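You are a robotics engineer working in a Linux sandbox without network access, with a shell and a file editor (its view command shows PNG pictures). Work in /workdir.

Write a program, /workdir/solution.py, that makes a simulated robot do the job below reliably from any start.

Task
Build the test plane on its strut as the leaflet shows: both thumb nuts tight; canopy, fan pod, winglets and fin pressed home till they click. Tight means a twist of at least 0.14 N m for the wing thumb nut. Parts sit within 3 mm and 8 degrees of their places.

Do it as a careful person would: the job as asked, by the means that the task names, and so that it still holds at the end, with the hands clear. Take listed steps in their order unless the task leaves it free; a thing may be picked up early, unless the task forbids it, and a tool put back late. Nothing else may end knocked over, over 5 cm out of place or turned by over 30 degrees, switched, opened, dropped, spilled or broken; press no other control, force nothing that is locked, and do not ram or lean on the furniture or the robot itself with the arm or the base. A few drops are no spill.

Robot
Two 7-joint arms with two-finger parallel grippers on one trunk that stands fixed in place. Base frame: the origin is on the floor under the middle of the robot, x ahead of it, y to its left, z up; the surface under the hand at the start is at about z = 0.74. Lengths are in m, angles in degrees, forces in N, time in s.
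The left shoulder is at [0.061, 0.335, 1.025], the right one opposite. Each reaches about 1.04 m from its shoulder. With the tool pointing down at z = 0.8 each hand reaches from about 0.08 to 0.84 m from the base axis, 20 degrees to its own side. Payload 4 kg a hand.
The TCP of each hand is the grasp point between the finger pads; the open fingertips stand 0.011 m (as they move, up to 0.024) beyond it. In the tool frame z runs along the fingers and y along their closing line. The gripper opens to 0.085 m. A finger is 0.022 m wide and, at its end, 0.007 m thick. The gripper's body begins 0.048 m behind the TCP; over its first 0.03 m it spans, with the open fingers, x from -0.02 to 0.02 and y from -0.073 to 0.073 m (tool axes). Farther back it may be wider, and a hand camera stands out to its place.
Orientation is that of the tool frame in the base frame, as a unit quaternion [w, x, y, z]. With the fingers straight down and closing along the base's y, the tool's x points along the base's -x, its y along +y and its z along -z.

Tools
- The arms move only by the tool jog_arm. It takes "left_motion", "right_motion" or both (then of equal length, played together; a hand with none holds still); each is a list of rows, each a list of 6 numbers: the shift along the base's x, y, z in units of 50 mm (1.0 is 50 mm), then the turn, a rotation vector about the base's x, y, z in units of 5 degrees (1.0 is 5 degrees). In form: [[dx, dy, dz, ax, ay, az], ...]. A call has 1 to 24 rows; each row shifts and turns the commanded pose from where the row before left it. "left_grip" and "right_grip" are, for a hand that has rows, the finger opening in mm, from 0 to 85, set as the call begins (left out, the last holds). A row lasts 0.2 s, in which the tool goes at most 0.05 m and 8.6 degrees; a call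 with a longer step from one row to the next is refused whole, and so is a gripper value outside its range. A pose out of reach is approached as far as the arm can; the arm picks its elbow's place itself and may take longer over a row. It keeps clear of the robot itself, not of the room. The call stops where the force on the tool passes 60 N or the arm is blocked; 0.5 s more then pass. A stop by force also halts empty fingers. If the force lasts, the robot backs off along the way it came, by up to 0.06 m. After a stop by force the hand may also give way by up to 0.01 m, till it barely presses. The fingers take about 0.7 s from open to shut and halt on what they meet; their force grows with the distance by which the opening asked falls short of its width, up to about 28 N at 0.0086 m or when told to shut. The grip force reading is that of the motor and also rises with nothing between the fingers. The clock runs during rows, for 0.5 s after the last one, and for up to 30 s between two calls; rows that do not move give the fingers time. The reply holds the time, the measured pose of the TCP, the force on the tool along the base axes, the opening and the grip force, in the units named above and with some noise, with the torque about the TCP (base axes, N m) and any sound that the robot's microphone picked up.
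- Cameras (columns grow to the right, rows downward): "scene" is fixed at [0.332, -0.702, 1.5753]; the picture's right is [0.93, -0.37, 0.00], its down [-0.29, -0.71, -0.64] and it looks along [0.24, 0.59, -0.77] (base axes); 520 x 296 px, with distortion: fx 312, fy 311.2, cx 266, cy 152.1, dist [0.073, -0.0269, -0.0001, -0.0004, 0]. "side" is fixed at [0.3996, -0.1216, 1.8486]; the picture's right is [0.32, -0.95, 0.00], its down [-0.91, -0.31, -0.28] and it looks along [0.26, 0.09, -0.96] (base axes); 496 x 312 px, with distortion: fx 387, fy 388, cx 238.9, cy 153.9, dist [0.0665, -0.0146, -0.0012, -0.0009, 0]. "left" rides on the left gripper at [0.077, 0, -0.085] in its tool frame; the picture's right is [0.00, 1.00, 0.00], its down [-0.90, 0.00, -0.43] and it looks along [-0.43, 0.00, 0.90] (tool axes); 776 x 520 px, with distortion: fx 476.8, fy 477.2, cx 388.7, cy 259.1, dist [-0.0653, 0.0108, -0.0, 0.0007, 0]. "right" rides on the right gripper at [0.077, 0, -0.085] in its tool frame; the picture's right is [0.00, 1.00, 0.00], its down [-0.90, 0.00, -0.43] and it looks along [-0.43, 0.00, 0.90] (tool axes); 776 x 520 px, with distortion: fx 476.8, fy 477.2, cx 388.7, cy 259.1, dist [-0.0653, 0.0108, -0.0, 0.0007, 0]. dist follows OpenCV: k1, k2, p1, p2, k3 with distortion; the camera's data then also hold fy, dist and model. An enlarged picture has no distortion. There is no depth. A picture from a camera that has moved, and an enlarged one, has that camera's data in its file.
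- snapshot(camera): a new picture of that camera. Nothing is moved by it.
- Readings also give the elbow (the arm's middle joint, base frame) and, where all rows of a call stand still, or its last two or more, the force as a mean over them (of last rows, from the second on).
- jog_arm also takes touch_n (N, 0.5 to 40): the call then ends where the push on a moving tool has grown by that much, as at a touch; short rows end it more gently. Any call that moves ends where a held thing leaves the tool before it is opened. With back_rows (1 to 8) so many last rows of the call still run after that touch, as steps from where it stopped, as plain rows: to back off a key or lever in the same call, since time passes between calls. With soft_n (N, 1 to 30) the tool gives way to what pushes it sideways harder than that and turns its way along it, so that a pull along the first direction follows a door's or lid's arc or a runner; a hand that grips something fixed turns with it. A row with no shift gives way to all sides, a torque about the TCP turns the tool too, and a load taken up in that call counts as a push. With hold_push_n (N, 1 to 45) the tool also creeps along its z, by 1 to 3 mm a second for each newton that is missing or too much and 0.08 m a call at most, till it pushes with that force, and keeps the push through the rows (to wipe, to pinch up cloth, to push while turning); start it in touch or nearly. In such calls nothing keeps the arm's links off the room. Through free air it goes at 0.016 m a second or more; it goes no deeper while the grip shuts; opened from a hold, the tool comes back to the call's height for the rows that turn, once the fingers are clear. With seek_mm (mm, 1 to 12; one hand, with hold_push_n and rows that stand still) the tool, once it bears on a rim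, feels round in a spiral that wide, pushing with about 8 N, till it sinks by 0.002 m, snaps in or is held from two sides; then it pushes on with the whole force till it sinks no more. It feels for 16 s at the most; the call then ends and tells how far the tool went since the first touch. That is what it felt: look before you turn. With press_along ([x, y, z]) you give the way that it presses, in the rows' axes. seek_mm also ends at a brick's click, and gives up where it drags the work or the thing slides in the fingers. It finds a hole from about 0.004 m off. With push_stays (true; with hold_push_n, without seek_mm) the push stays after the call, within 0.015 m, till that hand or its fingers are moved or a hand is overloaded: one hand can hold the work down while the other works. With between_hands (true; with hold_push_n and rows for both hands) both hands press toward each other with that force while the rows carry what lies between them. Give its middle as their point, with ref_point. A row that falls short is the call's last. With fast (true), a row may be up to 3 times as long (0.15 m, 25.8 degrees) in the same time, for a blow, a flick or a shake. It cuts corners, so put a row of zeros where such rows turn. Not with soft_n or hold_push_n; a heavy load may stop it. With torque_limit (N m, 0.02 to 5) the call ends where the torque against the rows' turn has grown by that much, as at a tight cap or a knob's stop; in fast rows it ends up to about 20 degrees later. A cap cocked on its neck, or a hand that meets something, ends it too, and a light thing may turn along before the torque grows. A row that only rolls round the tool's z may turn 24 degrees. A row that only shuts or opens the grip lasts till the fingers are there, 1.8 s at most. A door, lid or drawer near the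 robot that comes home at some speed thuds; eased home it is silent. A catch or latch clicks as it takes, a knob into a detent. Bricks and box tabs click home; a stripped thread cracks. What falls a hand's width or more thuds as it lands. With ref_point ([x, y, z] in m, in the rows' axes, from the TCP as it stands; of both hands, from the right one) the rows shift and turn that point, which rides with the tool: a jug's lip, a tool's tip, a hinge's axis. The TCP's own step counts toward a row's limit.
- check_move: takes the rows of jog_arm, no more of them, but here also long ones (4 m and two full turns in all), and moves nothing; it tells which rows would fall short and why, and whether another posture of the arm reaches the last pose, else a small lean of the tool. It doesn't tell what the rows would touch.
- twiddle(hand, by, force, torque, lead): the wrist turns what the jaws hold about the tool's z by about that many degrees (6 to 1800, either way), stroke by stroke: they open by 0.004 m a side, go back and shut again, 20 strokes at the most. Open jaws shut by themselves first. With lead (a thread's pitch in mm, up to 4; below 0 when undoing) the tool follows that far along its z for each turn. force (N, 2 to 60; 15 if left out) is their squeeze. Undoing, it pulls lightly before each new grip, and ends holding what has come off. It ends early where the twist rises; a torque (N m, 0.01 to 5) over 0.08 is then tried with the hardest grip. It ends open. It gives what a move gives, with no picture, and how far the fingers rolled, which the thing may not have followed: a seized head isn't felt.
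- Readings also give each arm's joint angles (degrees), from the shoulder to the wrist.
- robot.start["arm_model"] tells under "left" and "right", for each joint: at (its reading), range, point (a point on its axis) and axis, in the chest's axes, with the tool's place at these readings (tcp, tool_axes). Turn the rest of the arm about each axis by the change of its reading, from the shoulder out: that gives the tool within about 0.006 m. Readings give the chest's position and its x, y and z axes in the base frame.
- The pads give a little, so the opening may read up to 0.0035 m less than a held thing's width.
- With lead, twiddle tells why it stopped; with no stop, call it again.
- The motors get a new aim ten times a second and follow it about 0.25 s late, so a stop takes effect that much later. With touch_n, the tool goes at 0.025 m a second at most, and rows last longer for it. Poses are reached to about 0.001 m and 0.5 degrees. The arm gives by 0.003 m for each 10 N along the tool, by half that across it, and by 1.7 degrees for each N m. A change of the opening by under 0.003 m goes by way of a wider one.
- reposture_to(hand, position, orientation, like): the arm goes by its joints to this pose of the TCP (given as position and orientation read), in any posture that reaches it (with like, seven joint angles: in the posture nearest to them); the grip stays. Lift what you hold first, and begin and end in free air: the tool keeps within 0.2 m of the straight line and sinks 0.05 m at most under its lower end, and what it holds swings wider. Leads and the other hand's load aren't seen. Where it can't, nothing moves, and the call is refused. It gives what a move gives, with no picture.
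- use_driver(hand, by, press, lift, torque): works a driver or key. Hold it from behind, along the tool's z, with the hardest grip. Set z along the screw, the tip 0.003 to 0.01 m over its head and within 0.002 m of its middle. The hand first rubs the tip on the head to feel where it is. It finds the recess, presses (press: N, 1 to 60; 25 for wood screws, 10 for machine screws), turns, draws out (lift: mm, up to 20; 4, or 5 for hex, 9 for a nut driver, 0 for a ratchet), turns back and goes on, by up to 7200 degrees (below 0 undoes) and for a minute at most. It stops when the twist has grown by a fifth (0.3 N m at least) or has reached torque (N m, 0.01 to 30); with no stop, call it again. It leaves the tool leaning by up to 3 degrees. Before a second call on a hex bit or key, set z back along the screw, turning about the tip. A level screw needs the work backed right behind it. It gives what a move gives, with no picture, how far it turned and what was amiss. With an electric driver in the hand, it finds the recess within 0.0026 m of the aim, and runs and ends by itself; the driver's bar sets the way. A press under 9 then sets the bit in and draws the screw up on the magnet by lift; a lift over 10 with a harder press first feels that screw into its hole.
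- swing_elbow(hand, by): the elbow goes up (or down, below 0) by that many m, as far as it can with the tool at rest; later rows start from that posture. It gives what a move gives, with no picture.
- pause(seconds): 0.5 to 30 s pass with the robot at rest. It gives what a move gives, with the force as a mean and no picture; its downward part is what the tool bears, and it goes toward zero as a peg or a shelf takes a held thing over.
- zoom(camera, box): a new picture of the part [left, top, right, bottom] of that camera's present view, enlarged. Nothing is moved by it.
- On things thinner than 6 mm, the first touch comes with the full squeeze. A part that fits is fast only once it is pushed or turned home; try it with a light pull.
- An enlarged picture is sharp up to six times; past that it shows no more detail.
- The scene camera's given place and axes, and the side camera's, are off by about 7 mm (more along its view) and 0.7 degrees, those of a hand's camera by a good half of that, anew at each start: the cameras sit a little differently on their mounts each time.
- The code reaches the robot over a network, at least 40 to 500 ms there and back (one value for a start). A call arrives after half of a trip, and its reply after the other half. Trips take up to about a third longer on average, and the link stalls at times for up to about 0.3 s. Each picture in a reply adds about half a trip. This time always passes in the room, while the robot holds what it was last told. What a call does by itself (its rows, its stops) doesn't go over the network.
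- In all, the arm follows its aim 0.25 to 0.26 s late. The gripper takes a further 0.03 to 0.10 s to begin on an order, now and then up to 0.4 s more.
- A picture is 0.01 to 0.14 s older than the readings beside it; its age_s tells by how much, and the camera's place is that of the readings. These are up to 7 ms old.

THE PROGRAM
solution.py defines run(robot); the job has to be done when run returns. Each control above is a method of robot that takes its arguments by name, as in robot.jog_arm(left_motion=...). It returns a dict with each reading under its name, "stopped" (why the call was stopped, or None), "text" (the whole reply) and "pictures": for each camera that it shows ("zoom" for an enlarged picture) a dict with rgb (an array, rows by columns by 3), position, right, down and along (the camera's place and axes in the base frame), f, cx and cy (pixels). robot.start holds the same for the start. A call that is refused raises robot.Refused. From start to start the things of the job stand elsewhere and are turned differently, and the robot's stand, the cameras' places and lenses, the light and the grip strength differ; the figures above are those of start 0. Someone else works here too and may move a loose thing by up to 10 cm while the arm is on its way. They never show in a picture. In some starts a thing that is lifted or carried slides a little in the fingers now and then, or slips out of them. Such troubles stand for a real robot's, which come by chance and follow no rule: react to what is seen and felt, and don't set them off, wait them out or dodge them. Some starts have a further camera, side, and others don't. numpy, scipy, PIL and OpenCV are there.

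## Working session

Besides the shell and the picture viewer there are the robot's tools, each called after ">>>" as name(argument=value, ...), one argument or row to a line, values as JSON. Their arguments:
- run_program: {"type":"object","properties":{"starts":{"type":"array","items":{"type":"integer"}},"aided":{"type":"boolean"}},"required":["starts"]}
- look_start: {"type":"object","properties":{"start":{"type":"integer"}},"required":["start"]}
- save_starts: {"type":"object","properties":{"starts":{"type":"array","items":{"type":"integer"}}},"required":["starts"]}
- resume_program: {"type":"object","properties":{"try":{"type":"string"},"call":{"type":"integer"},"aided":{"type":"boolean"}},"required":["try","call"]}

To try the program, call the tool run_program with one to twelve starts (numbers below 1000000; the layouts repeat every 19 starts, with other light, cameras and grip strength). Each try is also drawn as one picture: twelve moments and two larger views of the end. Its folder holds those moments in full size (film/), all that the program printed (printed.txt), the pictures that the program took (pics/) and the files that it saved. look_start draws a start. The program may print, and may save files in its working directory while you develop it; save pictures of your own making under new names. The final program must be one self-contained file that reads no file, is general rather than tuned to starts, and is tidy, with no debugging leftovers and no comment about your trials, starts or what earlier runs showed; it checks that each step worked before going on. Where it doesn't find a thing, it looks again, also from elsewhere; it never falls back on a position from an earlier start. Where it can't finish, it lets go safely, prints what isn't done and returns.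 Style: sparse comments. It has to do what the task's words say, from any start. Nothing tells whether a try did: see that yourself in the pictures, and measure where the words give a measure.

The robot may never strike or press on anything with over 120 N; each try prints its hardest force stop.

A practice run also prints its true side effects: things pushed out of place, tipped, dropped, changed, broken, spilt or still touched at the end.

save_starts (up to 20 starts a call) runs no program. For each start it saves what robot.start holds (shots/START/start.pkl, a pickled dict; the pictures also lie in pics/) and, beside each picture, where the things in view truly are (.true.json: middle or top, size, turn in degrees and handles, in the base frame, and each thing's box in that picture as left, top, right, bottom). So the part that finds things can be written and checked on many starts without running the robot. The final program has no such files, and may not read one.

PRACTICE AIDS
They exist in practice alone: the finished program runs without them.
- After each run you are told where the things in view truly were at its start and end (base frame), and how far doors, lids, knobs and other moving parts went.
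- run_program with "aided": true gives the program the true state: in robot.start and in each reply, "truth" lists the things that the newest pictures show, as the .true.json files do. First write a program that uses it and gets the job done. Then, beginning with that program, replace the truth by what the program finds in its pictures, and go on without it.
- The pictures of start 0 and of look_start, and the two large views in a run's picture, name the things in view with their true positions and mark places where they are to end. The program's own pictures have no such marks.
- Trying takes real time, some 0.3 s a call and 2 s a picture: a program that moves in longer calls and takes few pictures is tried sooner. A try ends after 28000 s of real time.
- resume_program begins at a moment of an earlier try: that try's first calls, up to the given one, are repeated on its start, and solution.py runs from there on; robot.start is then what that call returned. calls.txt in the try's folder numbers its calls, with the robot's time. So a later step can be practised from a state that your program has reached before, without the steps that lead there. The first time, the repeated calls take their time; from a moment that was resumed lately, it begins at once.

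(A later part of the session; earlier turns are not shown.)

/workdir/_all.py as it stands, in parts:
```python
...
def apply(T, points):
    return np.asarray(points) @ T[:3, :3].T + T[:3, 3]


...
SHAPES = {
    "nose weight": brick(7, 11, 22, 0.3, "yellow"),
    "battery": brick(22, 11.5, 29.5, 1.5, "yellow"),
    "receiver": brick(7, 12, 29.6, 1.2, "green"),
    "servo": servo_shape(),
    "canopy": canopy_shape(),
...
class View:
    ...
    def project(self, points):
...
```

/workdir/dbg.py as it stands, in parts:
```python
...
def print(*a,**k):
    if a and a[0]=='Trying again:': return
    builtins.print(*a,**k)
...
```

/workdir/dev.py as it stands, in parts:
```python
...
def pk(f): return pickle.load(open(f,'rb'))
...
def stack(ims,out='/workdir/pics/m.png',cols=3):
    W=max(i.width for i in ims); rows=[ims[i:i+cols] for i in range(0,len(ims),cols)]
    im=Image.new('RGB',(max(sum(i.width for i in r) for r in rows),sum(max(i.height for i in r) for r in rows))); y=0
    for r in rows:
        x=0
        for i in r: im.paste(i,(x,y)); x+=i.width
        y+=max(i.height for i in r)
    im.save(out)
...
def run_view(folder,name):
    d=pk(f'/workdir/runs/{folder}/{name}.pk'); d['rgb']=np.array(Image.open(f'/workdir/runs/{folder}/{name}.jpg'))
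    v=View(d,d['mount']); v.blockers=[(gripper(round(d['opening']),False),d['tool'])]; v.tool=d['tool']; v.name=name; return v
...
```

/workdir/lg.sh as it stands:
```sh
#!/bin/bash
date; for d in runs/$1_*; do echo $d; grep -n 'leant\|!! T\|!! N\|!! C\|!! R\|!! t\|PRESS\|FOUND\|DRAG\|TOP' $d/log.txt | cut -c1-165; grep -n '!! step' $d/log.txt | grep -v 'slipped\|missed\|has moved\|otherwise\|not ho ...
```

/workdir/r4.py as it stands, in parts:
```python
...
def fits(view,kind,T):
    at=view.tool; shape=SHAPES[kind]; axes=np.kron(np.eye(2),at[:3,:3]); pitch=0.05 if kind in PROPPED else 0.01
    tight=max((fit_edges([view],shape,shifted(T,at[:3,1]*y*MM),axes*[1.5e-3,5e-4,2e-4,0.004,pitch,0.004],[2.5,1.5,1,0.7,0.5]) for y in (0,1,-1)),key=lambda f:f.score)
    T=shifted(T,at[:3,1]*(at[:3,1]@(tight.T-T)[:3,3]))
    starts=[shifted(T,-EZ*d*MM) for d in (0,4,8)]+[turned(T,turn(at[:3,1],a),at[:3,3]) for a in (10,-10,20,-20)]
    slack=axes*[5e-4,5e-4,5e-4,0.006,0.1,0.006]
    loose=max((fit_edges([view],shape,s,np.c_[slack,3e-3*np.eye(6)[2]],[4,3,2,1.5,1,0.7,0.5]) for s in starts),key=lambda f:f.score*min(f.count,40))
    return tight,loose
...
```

>>> run_program(
  starts=[129,131,133,134,135,136,137,138,139,140],
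  aided=true,
)

```text
start 129: the program ran to its end; ended at 1153 s after 484 calls; force stops 0; side effects: none; picture: runs/049_start129/film.png
truly, at the start (base frame, m): nose weight middle [0.403, -0.191, 0.751], turned 30.0 degrees; flight battery middle [0.51, -0.335, 0.755], turned 130.0 degrees; receiver middle [0.758, -0.185, 0.755], turned -28.0 degrees; tail servo middle [0.845, -0.355, 0.755], turned 91.0 degrees; tail servo middle [0.505, -0.427, 0.755], turned -2.0 degrees; main wing middle [0.675, 0.255, 0.766], turned -90.0 degrees; tailplane middle [0.757, 0.344, 0.751], turned -110.0 degrees; aerial middle [0.765, -0.285, 0.776], turned -90.0 degrees; canopy middle [0.522, -0.157, 0.752], turned 116.0 degrees; fan pod middle [0.834, -0.435, 0.763], turned 73.0 degrees; tail fin middle [0.635, -0.287, 0.779], turned -90.0 degrees; wing thumb nut middle [0.899, -0.269, 0.746], turned 164.0 degrees; wing thumb nut middle [0.721, -0.136, 0.746], turned 117.0 degrees; winglet middle [0.68, -0.288, 0.77], turned -90.0 degrees; winglet middle [0.723, -0.288, 0.77], turned -90.0 degrees
truly, at the end (base frame, m): nose weight middle [0.675, 0.117, 0.824], turned 90.0 degrees; flight battery middle [0.675, 0.083, 0.821], turned -90.0 degrees; receiver middle [0.675, 0.048, 0.821], turned 90.0 degrees; tail servo middle [0.675, -0.101, 0.82], turned -90.0 degrees; tail servo middle [0.675, -0.066, 0.82], turned -90.0 degrees; main wing middle [0.674, -0.009, 0.831], turned -90.0 degrees; tailplane middle [0.675, -0.19, 0.822], turned -90.0 degrees; aerial middle [0.675, -0.126, 0.838], turned -90.0 degrees; canopy middle [0.675, 0.083, 0.832], turned -90.0 degrees; fan pod middle [0.674, -0.007, 0.857], turned -90.0 degrees;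 tail fin middle [0.675, -0.192, 0.847], turned -90.0 degrees; wing thumb nut middle [0.713, -0.006, 0.835], turned 153.0 degrees; wing thumb nut middle [0.637, -0.006, 0.835], turned -177.0 degrees; winglet middle [0.815, -0.012, 0.843], turned -90.0 degrees; winglet middle [0.533, -0.013, 0.843], turned -90.0 degrees; leaflet middle [0.96, 0.017, 0.873], turned -92.0 degrees
The test plane is built.
sim time 1152.5 calls 484 pictures 75 cpu 33

start 131: the program ran to its end; ended at 911 s after 402 calls; force stops 0; side effects: none; picture: runs/049_start131/film.png
truly, at the start (base frame, m): nose weight middle [0.694, -0.369, 0.751], turned -149.0 degrees; flight battery middle [0.528, -0.073, 0.755], turned 49.0 degrees; receiver middle [0.528, -0.141, 0.755], turned 14.0 degrees; tail servo middle [0.567, -0.381, 0.755], turned -66.0 degrees; tail servo middle [0.827, -0.335, 0.755], turned 112.0 degrees; main wing middle [0.731, 0.143, 0.752], turned 6.0 degrees; tailplane middle [0.809, 0.341, 0.742], turned -103.0 degrees; aerial middle [0.765, -0.285, 0.776], turned -90.0 degrees; canopy middle [0.576, 0.099, 0.752], turned 96.0 degrees; fan pod middle [0.757, -0.447, 0.763], turned -8.0 degrees; tail fin middle [0.635, -0.287, 0.779], turned -90.0 degrees; wing thumb nut middle [0.58, -0.164, 0.746], turned -17.0 degrees; wing thumb nut middle [0.434, -0.401, 0.746], turned 23.0 degrees; winglet middle [0.68, -0.288, 0.77], turned -90.0 degrees; winglet middle [0.723, -0.288, 0.77], turned -90.0 degrees
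truly, at the end (base frame, m): nose weight middle [0.675, 0.117, 0.824], turned 90.0 degrees; flight battery middle [0.675, 0.083, 0.821], turned 90.0 degrees; receiver middle [0.675, 0.049, 0.821], turned 90.0 degrees; tail servo middle [0.675, -0.066, 0.82], turned -90.0 degrees; tail servo middle [0.675, -0.101, 0.82], turned -90.0 degrees; main wing middle [0.675, -0.01, 0.831], turned -90.0 degrees; tailplane middle [0.675, -0.189, 0.822], turned -90.0 degrees; aerial middle [0.675, -0.126, 0.838], turned -65.0 degrees; canopy middle [0.675, 0.083, 0.832], turned -90.0 degrees; fan pod middle [0.675, -0.008, 0.857], turned -90.0 degrees; tail fin middle [0.675, -0.192, 0.847], turned -90.0 degrees; wing thumb nut middle [0.637, -0.006, 0.835], turned 55.0 degrees; wing thumb nut middle [0.713, -0.006, 0.835], turned -23.0 degrees; winglet middle [0.816, -0.014, 0.843], turned -90.0 degrees; winglet middle [0.534, -0.014, 0.843], turned -90.0 degrees; leaflet middle [0.953, 0.063, 0.873], turned -95.0 degrees
The test plane is built.
sim time 910.4 calls 402 pictures 63 cpu 22

start 133: the program ran to its end; ended at 1019 s after 452 calls; force stops 0; side effects: none; picture: runs/049_start133/film.png
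truly, at the start (base frame, m): nose weight middle [0.581, -0.482, 0.751], turned 27.0 degrees; flight battery middle [0.765, -0.431, 0.755], turned -153.0 degrees; receiver middle [0.858, -0.317, 0.755], turned -164.0 degrees; tail servo middle [0.728, -0.216, 0.755], turned 81.0 degrees; tail servo middle [0.529, -0.204, 0.755], turned -107.0 degrees; main wing middle [0.518, 0.138, 0.752], turned -100.0 degrees; tailplane middle [0.559, 0.302, 0.742], turned -66.0 degrees; aerial middle [0.765, -0.285, 0.776], turned -90.0 degrees; canopy middle [0.795, 0.069, 0.752], turned -122.0 degrees; fan pod middle [0.726, -0.134, 0.763], turned 46.0 degrees; tail fin middle [0.635, -0.287, 0.779], turned -90.0 degrees; wing thumb nut middle [0.589, 0.039, 0.746], turned 69.0 degrees; wing thumb nut middle [0.566, -0.365, 0.746], turned -115.0 degrees; winglet middle [0.68, -0.288, 0.77], turned -90.0 degrees; winglet middle [0.723, -0.288, 0.77], turned -90.0 degrees; sensor board middle [0.6, -0.715, 0.761], turned -90.0 degrees
truly, at the end (base frame, m): nose weight middle [0.675, 0.117, 0.824], turned -90.0 degrees; flight battery middle [0.675, 0.083, 0.821], turned -90.0 degrees; receiver middle [0.675, 0.049, 0.821], turned -90.0 degrees; tail servo middle [0.675, -0.101, 0.82], turned -90.0 degrees; tail servo middle [0.675, -0.065, 0.82], turned -90.0 degrees; main wing middle [0.675, -0.009, 0.831], turned -90.0 degrees; tailplane middle [0.675, -0.19, 0.822], turned -90.0 degrees; aerial middle [0.675, -0.126, 0.838], turned -90.0 degrees; canopy middle [0.675, 0.083, 0.832], turned -90.0 degrees; fan pod middle [0.675, -0.007, 0.857], turned -90.0 degrees; tail fin middle [0.675, -0.192, 0.847], turned -90.0 degrees; wing thumb nut middle [0.713, -0.006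, 0.835], turned 117.0 degrees; wing thumb nut middle [0.637, -0.006, 0.835], turned -42.0 degrees; winglet middle [0.816, -0.013, 0.843], turned -89.0 degrees; winglet middle [0.534, -0.013, 0.843], turned -90.0 degrees; leaflet middle [0.963, -0.044, 0.873], turned -89.0 degrees
The test plane is built.
sim time 1018.1 calls 452 pictures 69 cpu 27

start 134: the program ran to its end; ended at 1389 s after 614 calls; force stops 0; side effects: none; picture: runs/049_start134/film.png
truly, at the start (base frame, m): nose weight middle [0.53, -0.336, 0.751], turned 60.0 degrees; flight battery middle [0.462, -0.227, 0.755], turned -44.0 degrees; receiver middle [0.716, -0.1, 0.755], turned -128.0 degrees; tail servo middle [0.603, -0.43, 0.755], turned -155.0 degrees; tail servo middle [0.554, -0.138, 0.755], turned -46.0 degrees; main wing middle [0.719, 0.249, 0.766], turned -84.0 degrees; tailplane middle [0.67, 0.387, 0.742], turned -82.0 degrees; aerial middle [0.765, -0.285, 0.776], turned -90.0 degrees; canopy middle [0.543, 0.079, 0.752], turned 126.0 degrees; fan pod middle [0.586, -0.055, 0.763], turned 32.0 degrees; tail fin middle [0.635, -0.287, 0.779], turned -90.0 degrees; wing thumb nut middle [0.76, -0.163, 0.746], turned 28.0 degrees; wing thumb nut middle [0.778, -0.031, 0.746], turned 43.0 degrees; winglet middle [0.68, -0.288, 0.77], turned -90.0 degrees; winglet middle [0.723, -0.288, 0.77], turned -90.0 degrees
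truly, at the end (base frame, m): flight battery middle [0.675, 0.083, 0.821], turned -90.0 degrees; receiver middle [0.675, 0.049, 0.821], turned -90.0 degrees; tail servo middle [0.675, -0.065, 0.82], turned -90.0 degrees; tail servo middle [0.675, -0.101, 0.82], turned -90.0 degrees; main wing middle [0.676, -0.01, 0.831], turned -90.0 degrees; tailplane middle [0.675, -0.19, 0.822], turned -90.0 degrees; aerial middle [0.675, -0.127, 0.838], turned -62.0 degrees; canopy middle [0.675, 0.083, 0.832], turned -90.0 degrees; fan pod middle [0.676, -0.008, 0.857], turned -90.0 degrees; tail fin middle [0.675, -0.192, 0.847], turned -90.0 degrees; wing thumb nut middle [0.713, -0.006, 0.835], turned -29.0 degrees; wing thumb nut middle [0.637, -0.006, 0.835], turned 98.0 degrees; winglet middle [0.817, -0.014, 0.843], turned -90.0 degrees; winglet middle [0.535, -0.014, 0.843], turned -90.0 degrees; leaflet middle [0.953, -0.057, 0.873], turned -95.0 degrees
solution.py:2295: UserWarning: Gimbal lock detected. Setting third angle to zero since it is not possible to uniquely determine all angles.
  self.shift(choice[0], place, choice[1])
The test plane is built.
sim time 1388.8 calls 614 pictures 98 cpu 57

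start 135: the program ran to its end; ended at 906 s after 458 calls; force stops 0; side effects: none; picture: runs/049_start135/film.png
truly, at the start (base frame, m): nose weight middle [0.757, 0.115, 0.751], turned -5.0 degrees; flight battery middle [0.601, 0.069, 0.755], turned -9.0 degrees; receiver middle [0.727, 0.057, 0.755], turned 129.0 degrees; tail servo middle [0.356, 0.082, 0.755], turned -99.0 degrees; tail servo middle [0.498, 0.296, 0.755], turned -128.0 degrees; main wing middle [0.471, 0.498, 0.752], turned 127.0 degrees; tailplane middle [0.667, 0.771, 0.753], turned -64.0 degrees; aerial middle [0.715, 0.165, 0.776], turned -90.0 degrees; canopy middle [0.7, 0.555, 0.752], turned -87.0 degrees; fan pod middle [0.512, -0.006, 0.763], turned -36.0 degrees; tail fin middle [0.585, 0.163, 0.779], turned -90.0 degrees; wing thumb nut middle [0.727, 0.275, 0.746], turned 143.0 degrees; wing thumb nut middle [0.662, 0.314, 0.746], turned 157.0 degrees; winglet middle [0.63, 0.161, 0.77], turned -90.0 degrees; winglet middle [0.673, 0.161, 0.77], turned -90.0 degrees; scanner base middle [0.6, -0.48, 0.767], turned -90.0 degrees
truly, at the end (base frame, m): nose weight middle [0.625, 0.567, 0.824], turned -90.0 degrees; flight battery middle [0.625, 0.532, 0.821], turned -90.0 degrees; receiver middle [0.625, 0.498, 0.821], turned 90.0 degrees; tail servo middle [0.625, 0.348, 0.82], turned -90.0 degrees; tail servo middle [0.625, 0.384, 0.82], turned -90.0 degrees; main wing middle [0.625, 0.441, 0.831], turned -90.0 degrees; tailplane middle [0.625, 0.26, 0.822], turned -90.0 degrees; aerial middle [0.625, 0.323, 0.838], turned -89.0 degrees; canopy middle [0.625, 0.533, 0.832], turned -90.0 degrees; fan pod middle [0.625, 0.443, 0.857], turned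 -90.0 degrees; tail fin middle [0.625, 0.258, 0.847], turned -89.0 degrees; wing thumb nut middle [0.663, 0.444, 0.835], turned -177.0 degrees; wing thumb nut middle [0.587, 0.444, 0.835], turned -132.0 degrees; winglet middle [0.484, 0.436, 0.843], turned -90.0 degrees; winglet middle [0.766, 0.438, 0.843], turned -90.0 degrees; leaflet middle [0.904, 0.43, 0.873], turned -90.0 degrees
The test plane is built.
sim time 905.9 calls 458 pictures 74 cpu 34

start 136: the program ran to its end; ended at 1005 s after 475 calls; force stops 0; side effects: none; picture: runs/049_start136/film.png
truly, at the start (base frame, m): nose weight middle [0.555, -0.209, 0.751], turned -5.0 degrees; flight battery middle [0.524, -0.057, 0.755], turned -173.0 degrees; receiver middle [0.458, -0.477, 0.755], turned 34.0 degrees; tail servo middle [0.556, -0.111, 0.755], turned -76.0 degrees; tail servo middle [0.516, -0.212, 0.755], turned -111.0 degrees; main wing middle [0.625, 0.255, 0.766], turned -90.0 degrees; tailplane middle [0.533, 0.373, 0.742], turned -60.0 degrees; aerial middle [0.715, -0.285, 0.776], turned -90.0 degrees; canopy middle [0.461, 0.089, 0.752], turned 19.0 degrees; fan pod middle [0.713, -0.498, 0.763], turned -30.0 degrees; tail fin middle [0.585, -0.287, 0.779], turned -90.0 degrees; wing thumb nut middle [0.516, 0.024, 0.746], turned 139.0 degrees; wing thumb nut middle [0.628, -0.381, 0.746], turned 120.0 degrees; winglet middle [0.63, -0.288, 0.77], turned -90.0 degrees; winglet middle [0.673, -0.288, 0.77], turned -90.0 degrees; leaflet middle [0.859, -0.107, 0.873], turned -84.0 degrees
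truly, at the end (base frame, m): nose weight middle [0.625, 0.117, 0.824], turned -90.0 degrees; flight battery middle [0.625, 0.083, 0.821], turned -90.0 degrees; receiver middle [0.625, 0.049, 0.821], turned 90.0 degrees; tail servo middle [0.625, -0.101, 0.82], turned -90.0 degrees; tail servo middle [0.625, -0.066, 0.82], turned -92.0 degrees; main wing middle [0.626, -0.009, 0.831], turned -90.0 degrees; tailplane middle [0.625, -0.19, 0.822], turned -90.0 degrees; aerial middle [0.625, -0.126, 0.838], turned -90.0 degrees; canopy middle [0.625, 0.083, 0.832], turned -90.0 degrees; fan pod middle [0.626, -0.007, 0.857], turned -90.0 degrees; tail fin middle [0.625, -0.192, 0.847], turned -90.0 degrees; wing thumb nut middle [0.587, -0.006, 0.835], turned -156.0 degrees; wing thumb nut middle [0.663, -0.006, 0.835], turned 156.0 degrees; winglet middle [0.485, -0.013, 0.843], turned -90.0 degrees; winglet middle [0.767, -0.013, 0.843], turned -89.0 degrees; leaflet middle [0.859, -0.107, 0.873], turned -84.0 degrees
The test plane is built.
sim time 1005.2 calls 473 pictures 75 cpu 35

start 137: the program ran to its end; ended at 1067 s after 505 calls; force stops 0; side effects: none; picture: runs/049_start137/film.png
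truly, at the start (base frame, m): nose weight middle [0.446, -0.179, 0.751], turned 57.0 degrees; flight battery middle [0.49, -0.522, 0.755], turned 28.0 degrees; receiver middle [0.7, -0.283, 0.755], turned -97.0 degrees; tail servo middle [0.817, -0.436, 0.755], turned 69.0 degrees; tail servo middle [0.483, -0.239, 0.755], turned 88.0 degrees; main wing middle [0.625, 0.155, 0.766], turned -90.0 degrees; tailplane middle [0.674, 0.285, 0.742], turned -89.0 degrees; aerial middle [0.715, -0.385, 0.776], turned -90.0 degrees; canopy middle [0.44, 0.038, 0.752], turned -39.0 degrees; fan pod middle [0.523, -0.055, 0.763], turned -112.0 degrees; tail fin middle [0.585, -0.387, 0.779], turned -90.0 degrees; wing thumb nut middle [0.537, -0.124, 0.746], turned -143.0 degrees; wing thumb nut middle [0.714, -0.005, 0.746], turned 172.0 degrees; winglet middle [0.63, -0.388, 0.77], turned -90.0 degrees; winglet middle [0.673, -0.388, 0.77], turned -90.0 degrees
truly, at the end (base frame, m): nose weight middle [0.625, 0.017, 0.824], turned 90.0 degrees; receiver middle [0.625, -0.052, 0.821], turned 90.0 degrees; tail servo middle [0.625, -0.201, 0.82], turned -90.0 degrees; tail servo middle [0.625, -0.166, 0.82], turned -90.0 degrees; main wing middle [0.624, -0.11, 0.831], turned -90.0 degrees; tailplane middle [0.625, -0.289, 0.822], turned -90.0 degrees; aerial middle [0.625, -0.226, 0.838], turned -90.0 degrees; canopy middle [0.625, -0.017, 0.832], turned -90.0 degrees; fan pod middle [0.624, -0.108, 0.857], turned -90.0 degrees; tail fin middle [0.625, -0.292, 0.847], turned -90.0 degrees; wing thumb nut middle [0.587, -0.106, 0.835], turned -89.0 degrees; wing thumb nut middle [0.663, -0.106, 0.835], turned -138.0 degrees; winglet middle [0.483, -0.113, 0.843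], turned -90.0 degrees; winglet middle [0.765, -0.113, 0.843], turned -90.0 degrees; leaflet middle [0.879, -0.14, 0.873], turned -91.0 degrees
The test plane is built.
sim time 1066.2 calls 505 pictures 80 cpu 32

start 138: the program ran to its end; ended at 1358 s after 614 calls; force stops 0; side effects: none; picture: runs/049_start138/film.png
truly, at the start (base frame, m): nose weight middle [0.707, -0.116, 0.751], turned 133.0 degrees; flight battery middle [0.748, -0.025, 0.755], turned -73.0 degrees; receiver middle [0.645, -0.126, 0.755], turned -30.0 degrees; tail servo middle [0.556, -0.325, 0.755], turned 93.0 degrees; tail servo middle [0.653, -0.315, 0.755], turned 83.0 degrees; main wing middle [0.542, 0.312, 0.761], turned 98.0 degrees; tailplane middle [0.562, 0.442, 0.742], turned -75.0 degrees; aerial middle [0.765, -0.185, 0.776], turned -90.0 degrees; canopy middle [0.576, -0.008, 0.752], turned 57.0 degrees; fan pod middle [0.498, -0.269, 0.763], turned -74.0 degrees; tail fin middle [0.635, -0.187, 0.779], turned -90.0 degrees; wing thumb nut middle [0.404, -0.169, 0.746], turned -173.0 degrees; winglet middle [0.68, -0.188, 0.77], turned -90.0 degrees; winglet middle [0.723, -0.188, 0.77], turned -90.0 degrees
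truly, at the end (base frame, m): flight battery middle [0.675, 0.183, 0.821], turned 90.0 degrees; receiver middle [0.675, 0.149, 0.821], turned -90.0 degrees; tail servo middle [0.675, -0.001, 0.82], turned -90.0 degrees; tail servo middle [0.675, 0.035, 0.82], turned -90.0 degrees; main wing middle [0.676, 0.089, 0.831], turned -90.0 degrees; tailplane middle [0.675, -0.09, 0.822], turned -90.0 degrees; aerial middle [0.675, -0.026, 0.838], turned -113.0 degrees; canopy middle [0.675, 0.183, 0.832], turned -90.0 degrees; fan pod middle [0.676, 0.092, 0.857], turned -90.0 degrees; tail fin middle [0.675, -0.092, 0.847], turned -90.0 degrees; wing thumb nut middle [0.637, 0.094, 0.835], turned -45.0 degrees; wing thumb nut middle [0.713, 0.094, 0.835], turned -76.0 degrees; winglet middle [0.816, 0.086, 0.843], turned -91.0 degrees; winglet middle [0.535, 0.086, 0.843], turned -90.0 degrees; leaflet middle [0.935, 0.212, 0.873], turned -96.0 degrees
The test plane is built.
sim time 1357.7 calls 613 pictures 100 cpu 58

start 139: the program ran to its end; ended at 996 s after 456 calls; force stops 0; side effects: none; picture: runs/049_start139/film.png
truly, at the start (base frame, m): nose weight middle [0.401, -0.315, 0.751], turned 10.0 degrees; flight battery middle [0.525, -0.148, 0.755], turned 48.0 degrees; receiver middle [0.675, -0.427, 0.755], turned 171.0 degrees; tail servo middle [0.512, -0.316, 0.755], turned 91.0 degrees; tail servo middle [0.709, -0.56, 0.755], turned -45.0 degrees; main wing middle [0.508, 0.074, 0.752], turned -164.0 degrees; tailplane middle [0.632, 0.334, 0.742], turned -103.0 degrees; aerial middle [0.765, -0.335, 0.776], turned -90.0 degrees; canopy middle [0.559, -0.233, 0.752], turned -176.0 degrees; fan pod middle [0.52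, -0.397, 0.763], turned -130.0 degrees; tail fin middle [0.635, -0.337, 0.779], turned -90.0 degrees; wing thumb nut middle [0.596, -0.122, 0.746], turned -11.0 degrees; wing thumb nut middle [0.778, -0.253, 0.746], turned 36.0 degrees; winglet middle [0.68, -0.339, 0.77], turned -90.0 degrees; winglet middle [0.723, -0.339, 0.77], turned -90.0 degrees
truly, at the end (base frame, m): nose weight middle [0.675, 0.066, 0.824], turned 90.0 degrees; flight battery middle [0.675, 0.032, 0.821], turned 90.0 degrees; receiver middle [0.675, -0.001, 0.821], turned 90.0 degrees; tail servo middle [0.675, -0.116, 0.82], turned -90.0 degrees; tail servo middle [0.675, -0.152, 0.82], turned -90.0 degrees; main wing middle [0.676, -0.06, 0.831], turned -90.0 degrees; tailplane middle [0.675, -0.24, 0.822], turned -90.0 degrees; aerial middle [0.675, -0.177, 0.838], turned -90.0 degrees; canopy middle [0.675, 0.033, 0.832], turned -90.0 degrees; fan pod middle [0.676, -0.058, 0.857], turned -90.0 degrees; tail fin middle [0.675, -0.242, 0.847], turned -90.0 degrees; wing thumb nut middle [0.713, -0.056, 0.835], turned -74.0 degrees; wing thumb nut middle [0.637, -0.056, 0.835], turned 139.0 degrees; winglet middle [0.817, -0.064, 0.843], turned -90.0 degrees; winglet middle [0.535, -0.063, 0.843], turned -90.0 degrees; leaflet middle [0.882, 0.035, 0.873], turned -92.0 degrees
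The test plane is built.
sim time 995.2 calls 456 pictures 75 cpu 35

start 140: the program ran to its end; ended at 1071 s after 480 calls; force stops 0; side effects: none; picture: runs/049_start140/film.png
truly, at the start (base frame, m): nose weight middle [0.724, -0.563, 0.751], turned 15.0 degrees; flight battery middle [0.599, -0.507, 0.755], turned 41.0 degrees; receiver middle [0.527, -0.279, 0.755], turned 83.0 degrees; tail servo middle [0.713, -0.211, 0.755], turned -1.0 degrees; tail servo middle [0.706, -0.304, 0.755], turned 84.0 degrees; main wing middle [0.675, 0.155, 0.766], turned -90.0 degrees; tailplane middle [0.649, 0.258, 0.756], turned -93.0 degrees; aerial middle [0.765, -0.385, 0.776], turned -90.0 degrees; canopy middle [0.415, -0.043, 0.752], turned 137.0 degrees; fan pod middle [0.513, -0.53, 0.763], turned -102.0 degrees; tail fin middle [0.635, -0.387, 0.779], turned -90.0 degrees; wing thumb nut middle [0.561, -0.091, 0.746], turned -27.0 degrees; wing thumb nut middle [0.77, -0.17, 0.746], turned 55.0 degrees; winglet middle [0.68, -0.389, 0.77], turned -90.0 degrees; winglet middle [0.723, -0.389, 0.77], turned -90.0 degrees
truly, at the end (base frame, m): nose weight middle [0.675, 0.017, 0.824], turned 90.0 degrees; flight battery middle [0.675, -0.018, 0.821], turned 90.0 degrees; receiver middle [0.675, -0.051, 0.821], turned 91.0 degrees; tail servo middle [0.675, -0.166, 0.82], turned -90.0 degrees; tail servo middle [0.675, -0.202, 0.82], turned -90.0 degrees; main wing middle [0.675, -0.11, 0.831], turned -90.0 degrees; tailplane middle [0.675, -0.29, 0.822], turned -90.0 degrees; aerial middle [0.675, -0.227, 0.838], turned -90.0 degrees; canopy middle [0.675, -0.017, 0.832], turned -90.0 degrees; fan pod middle [0.675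, -0.108, 0.857], turned -90.0 degrees; tail fin middle [0.675, -0.292, 0.847], turned -90.0 degrees; wing thumb nut middle [0.637, -0.106, 0.835], turned 50.0 degrees; wing thumb nut middle [0.713, -0.106, 0.835], turned -41.0 degrees; winglet middle [0.534, -0.114, 0.843], turned -90.0 degrees; winglet middle [0.816, -0.114, 0.843], turned -90.0 degrees; leaflet middle [0.966, -0.119, 0.873], turned -91.0 degrees
The test plane is built.
sim time 1070.2 calls 480 pictures 80 cpu 42
```

```bash
cd /workdir && ./lg.sh 049; grep -h "SITS nose\|SITS battery" runs/049_start13[478]/log.txt; for d in runs/049_*; do echo $d $(grep -h '^#[0-9]* t[0-9]* .... l' $d/log.txt | grep -o ' E[0-9]*' | tr -d ' E' | sort -n | tail -3 | tr '\n' ' ') / $(grep -h '^#[0-9]* t[0-9]* .... r' $d/log.txt | grep -o ' E[0-9]*' | tr -d ' E' | sort -n | tail -3| tr '\n' ' '); done
```

```text
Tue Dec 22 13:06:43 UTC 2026
runs/049_start129
678:== FOUND fan pod [330.1  52.1 752.8] up [0.   0.96 0.28] tilt 74 score 0.86 alike 0.92 7.3s true ([0.329, 0.052, 0.752], -120.0, 75)
runs/049_start131
runs/049_start133
runs/049_start134
76:!! TROUBLE a part slipped out of the fingers
96:== FOUND nose weight [ 553.2 -247.6  747.1] up [1. 0. 0.] tilt 90 score 0.89 alike 0.91 3.6s true ([0.553, -0.248, 0.747], 66.0, 90)
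290:!! TROUBLE a part slipped out of the fingers
308:== FOUND canopy [627.9 160.9 751.7] up [-0. -0. -1.] tilt 180 score 0.72 alike 0.69 4.2s true ([0.628, 0.161, 0.752], 106.0, 180)
383:== FOUND canopy [478.6 156.8 751.4] up [-0.  0.  1.] tilt 0 score 0.85 alike 0.89 3.5s true ([0.479, 0.157, 0.752], 91.0, 0)
509:!! TROUBLE a part slipped out of the fingers
553:== FOUND fan pod [ 582.3 -107.7  751.9] up [ 0.01 -0.89  0.45] tilt 63 score 0.85 alike 0.95 7.7s true ([0.583, -0.108, 0.751], 40.0, 65)
runs/049_start135
289:== DRAG tailplane left [666.6 772.8 751.3] [116.3 -33.5  -0. ] to [613.  727.8 751.3] [116.3 -33.5  -0. ] tool [727.2 818.8 767.1] [ -43.4  -14.5 -153.4]
315:== FOUND tailplane [746.6 784.6 742.5] up [ 0. -0.  1.] tilt 0 score 0.94 alike 0.96 4.3s true ([0.747, 0.784, 0.742], -69.0, 0)
runs/049_start136
588:!! TROUBLE the fan pod has moved
633:== FOUND fan pod [ 606.5 -492.3  753.1] up [ 0.02 -0.97  0.26] tilt 75 score 0.78 alike 0.92 7.2s true ([0.607, -0.491, 0.752], 60.0, 75)
644:!! REFUSED reposture_to {'like': [-14.613405923344553, 36.093262084432936, 0.0, 120.7389509289161, 111.19063540018593, -77.22252615589208, -22.97719361802143], '
655:!! TROUBLE the right hand does not get there
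669:!! REFUSED reposture_to {'like': [-5.925427892866378, 46.883293875851706, 0.0, 91.93279282388409, 130.07272807459128, -96.06438824790078, -32.42696869725657], 'h
656:!! step the right hand does not get there
runs/049_start137
264:!! TROUBLE the fingers missed the canopy
282:== FOUND canopy [382.2   4.6 751.1] up [0. 0. 1.] tilt 0 score 0.92 alike 0.91 4.0s true ([0.382, 0.005, 0.752], -41.0, 0)
runs/049_start138
136:!! TROUBLE the fingers missed the battery
153:== FOUND battery [785.4 -66.5 754.9] up [-0. -0.  1.] tilt 0 score 0.87 alike 0.98 4.1s true ([0.785, -0.066, 0.755], -73.0, 0)
168:!! TROUBLE a part slipped out of the fingers
188:== FOUND battery [757.9  44.9 754.7] up [-0. -0.  1.] tilt 0 score 0.69 alike 0.96 4.0s true ([0.759, 0.045, 0.755], 101.0, 180)
192:== TOP True [-0.  0. -1.] ([0.759, 0.045, 0.755], 101.0, 180)
204:!! TROUBLE a part slipped out of the fingers
222:== FOUND battery [799.2 166.3 751.5] up [-0.  1.  0.] tilt 90 score 0.73 alike 0.97 3.6s true ([0.8, 0.167, 0.751], -44.0, 90)
226:== TOP True [-0. -1. -0.] ([0.8, 0.167, 0.751], -44.0, 90)
265:== FOUND battery [440.6 141.1 751.6] up [0. 1. 0.] tilt 90 score 0.88 alike 0.98 3.4s true ([0.441, 0.141, 0.751], 180.0, 90)
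271:== TOP True [0. 1. 0.] ([0.441, 0.141, 0.751], 180.0, 90)
283:!! REFUSED reposture_to {'like': [-15.191542897304972, 34.17136381399258, 0.0, 115.81180953029778, 115.4934869465884, -75.69236242449114, -29.88274292723588], 'h
294:!! TROUBLE the left hand does not get there
605:!! TROUBLE a part slipped out of the fingers
631:!! NOT SITS thumb nut False ([0.566, 0.012, 0.746], -65.0, 0)
632:!! NOT DONE thumb nut
648:== FOUND thumb nut [565.8  12.  745.9] up [ 0. -0.  1.] tilt 0 score 0.85 alike 0.93 2.9s true ([0.566, 0.012, 0.746], -65.0, 0)
295:!! step the left hand does not get there
runs/049_start139
574:!! TROUBLE the fan pod has moved
643:== FOUND fan pod [ 519.7 -395.7  764.1] up [0.01 0.12 0.99] tilt 7 score 0.91 alike 0.90 6.7s true ([0.52, -0.397, 0.763], -130.0, 0)
689:== PRESS
runs/049_start140
333:!! TROUBLE the fingers missed the tailplane
354:== FOUND tailplane [481.7 -25.5 742.5] up [-0. -0.  1.] tilt 0 score 0.93 alike 0.97 3.7s true ([0.482, -0.026, 0.742], -179.0, 0)
== SITS nose weight [-0.1 -0.2  0. ] [180.   -0.3  -0.3] ([0.675, 0.117, 0.824], 90.0, 90)
== SITS battery [ 0.3 -0.2  0.8] [ 0.  -0.4  0.2] ([0.675, 0.083, 0.821], -90.0, 0)
== SITS nose weight [-0.4 -0.1  0.5] [ 0.  -0.6  0.1] ([0.625, 0.017, 0.824], 90.0, 0)
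== SITS battery [-0.1 -0.2  0.6] [-0.1  0.1  0.1] ([0.625, -0.017, 0.821], 90.0, 0)
== SITS nose weight [-0.1 -0.3  0. ] [0.  0.1 0.1] ([0.675, 0.217, 0.824], 90.0, 0)
== SITS battery [-0.1 -0.3  0.7] [0.  0.1 0.3] ([0.675, 0.183, 0.821], 90.0, 0)
runs/049_start129 368 368 401 / 408 408 412
runs/049_start131 377 381 382 / 405 436 461
runs/049_start133 385 395 404 / 432 433 437
runs/049_start134 443 447 449 / 406 407 408
runs/049_start135 609 609 609 / 334 335 423
runs/049_start136 369 387 399 / 463 464 473
runs/049_start137 351 353 358 / 471 473 474
runs/049_start138 431 435 441 / 372 374 391
runs/049_start139 371 374 422 / 463 463 464
runs/049_start140 354 354 356 / 463 466 472
```

```bash
cd /workdir && grep -h -A12 '"nose weight"' shots/0/pics/*.true.json | tr -d '\n ' | cut -c1-500; echo; sed -n 60,135p runs/049_start134/log.txt | grep "picture\|==" | cut -c1-200; python3 - <<'E'
from dev import *
ims=[]
for d in ('049_start134','047_start131','049_start133'):
    seen=set()
    for name,kind,T0,T1,who in pk(f'runs/{d}/fits.pk'):
        if kind=='nose weight' and name not in seen and who in('check','in_hand'):
            seen.add(name); v=run_view(d,name); px=v.project(apply(T1,SHAPES[kind].corners)); lo=np.maximum(px.min(0)-8,0).astype(int); hi=(px.max(0)+8).astype(int)
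            im=Image.fromarray(v.rgb[lo[1]:hi[1],lo[0]:hi[0]]); s=380/max(im.size); ims.append(im.resize((int(im.width*s),int(im.height*s)),Image.BICUBIC)); print(d,name,who,im.size)
stack(ims,cols=4)
E
```

```text
{"time_s":0.0,"things":[{"name":"noseweight","centre":[0.581,-0.482,0.751],"size":[0.014,0.022,0.022],"yaw":27.0,"tilt":0,"foot_top_z":[0.74,0.762]},{"name":"flightbattery","centre":[0.765,-0.431,0.755],"size":[0.044,0.023,0.03],"yaw":-153.0,"tilt":0,"foot_top_z":[0.74,0.77]},{"name":"receiver","centre":[0.858,-0.317,0.755],"size":[0.014,0.024,0.03],"yaw":-164.0,"tilt":0,"foot_top_z":[0.74,0.77],"box":[-5,433,39,468]},{"name":"tailservo","centre":[0.728,-0.216,0.755],"size":[0.032,0.012,0.03],"y

== MOVE nose weight right mount w14 sqTrue tilt 15/15 cost 1.0 from [ 529.8 -335.6  740. ] [61.7 -0.   0. ] to [674.5 117.9 815.5] [90.1  0.  -0. ]
#44 picture v044 zoom
#53 picture v053 wide
#57 picture v057 zoom
#62 picture v062 zoom
== FOUND nose weight [ 553.2 -247.6  747.1] up [1. 0. 0.] tilt 90 score 0.89 alike 0.91 3.6s true ([0.553, -0.248, 0.747], 66.0, 90)
== MOVE nose weight right mount w22 sqTrue tilt 30/60 cost 2.1 from [ 563.3 -252.   747.1] [-23.5 -90.    0. ] to [674.5 117.9 815.5] [-89.9  -0.    0. ]
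#67 picture v067 zoom
#74 picture v074 zoom
#82 picture v082 zoom
== SITS nose weight [-0.1 -0.2  0. ] [180.   -0.3  -0.3] ([0.675, 0.117, 0.824], 90.0, 90)
== DONE nose weight
== MOVE battery left mount w23 sqTrue tilt 0/0 cost 0.4 from [ 461.4 -225.7  740.1] [135.3  -0.   -0. ] to [674.5  83.6 810.3] [90.1  0.  -0. ]
049_start134 v044 check (124, 196)
049_start134 v067 check (180, 185)
049_start134 v074 in_hand (132, 122)
047_start131 v044 check (120, 194)
047_start131 v063 check (179, 198)
047_start131 v071 in_hand (184, 201)
047_start131 v076 check (143, 157)
047_start131 v079 check (177, 198)
047_start131 v086 in_hand (121, 125)
049_start133 v044 check (125, 235)
049_start133 v054 in_hand (89, 163)
```

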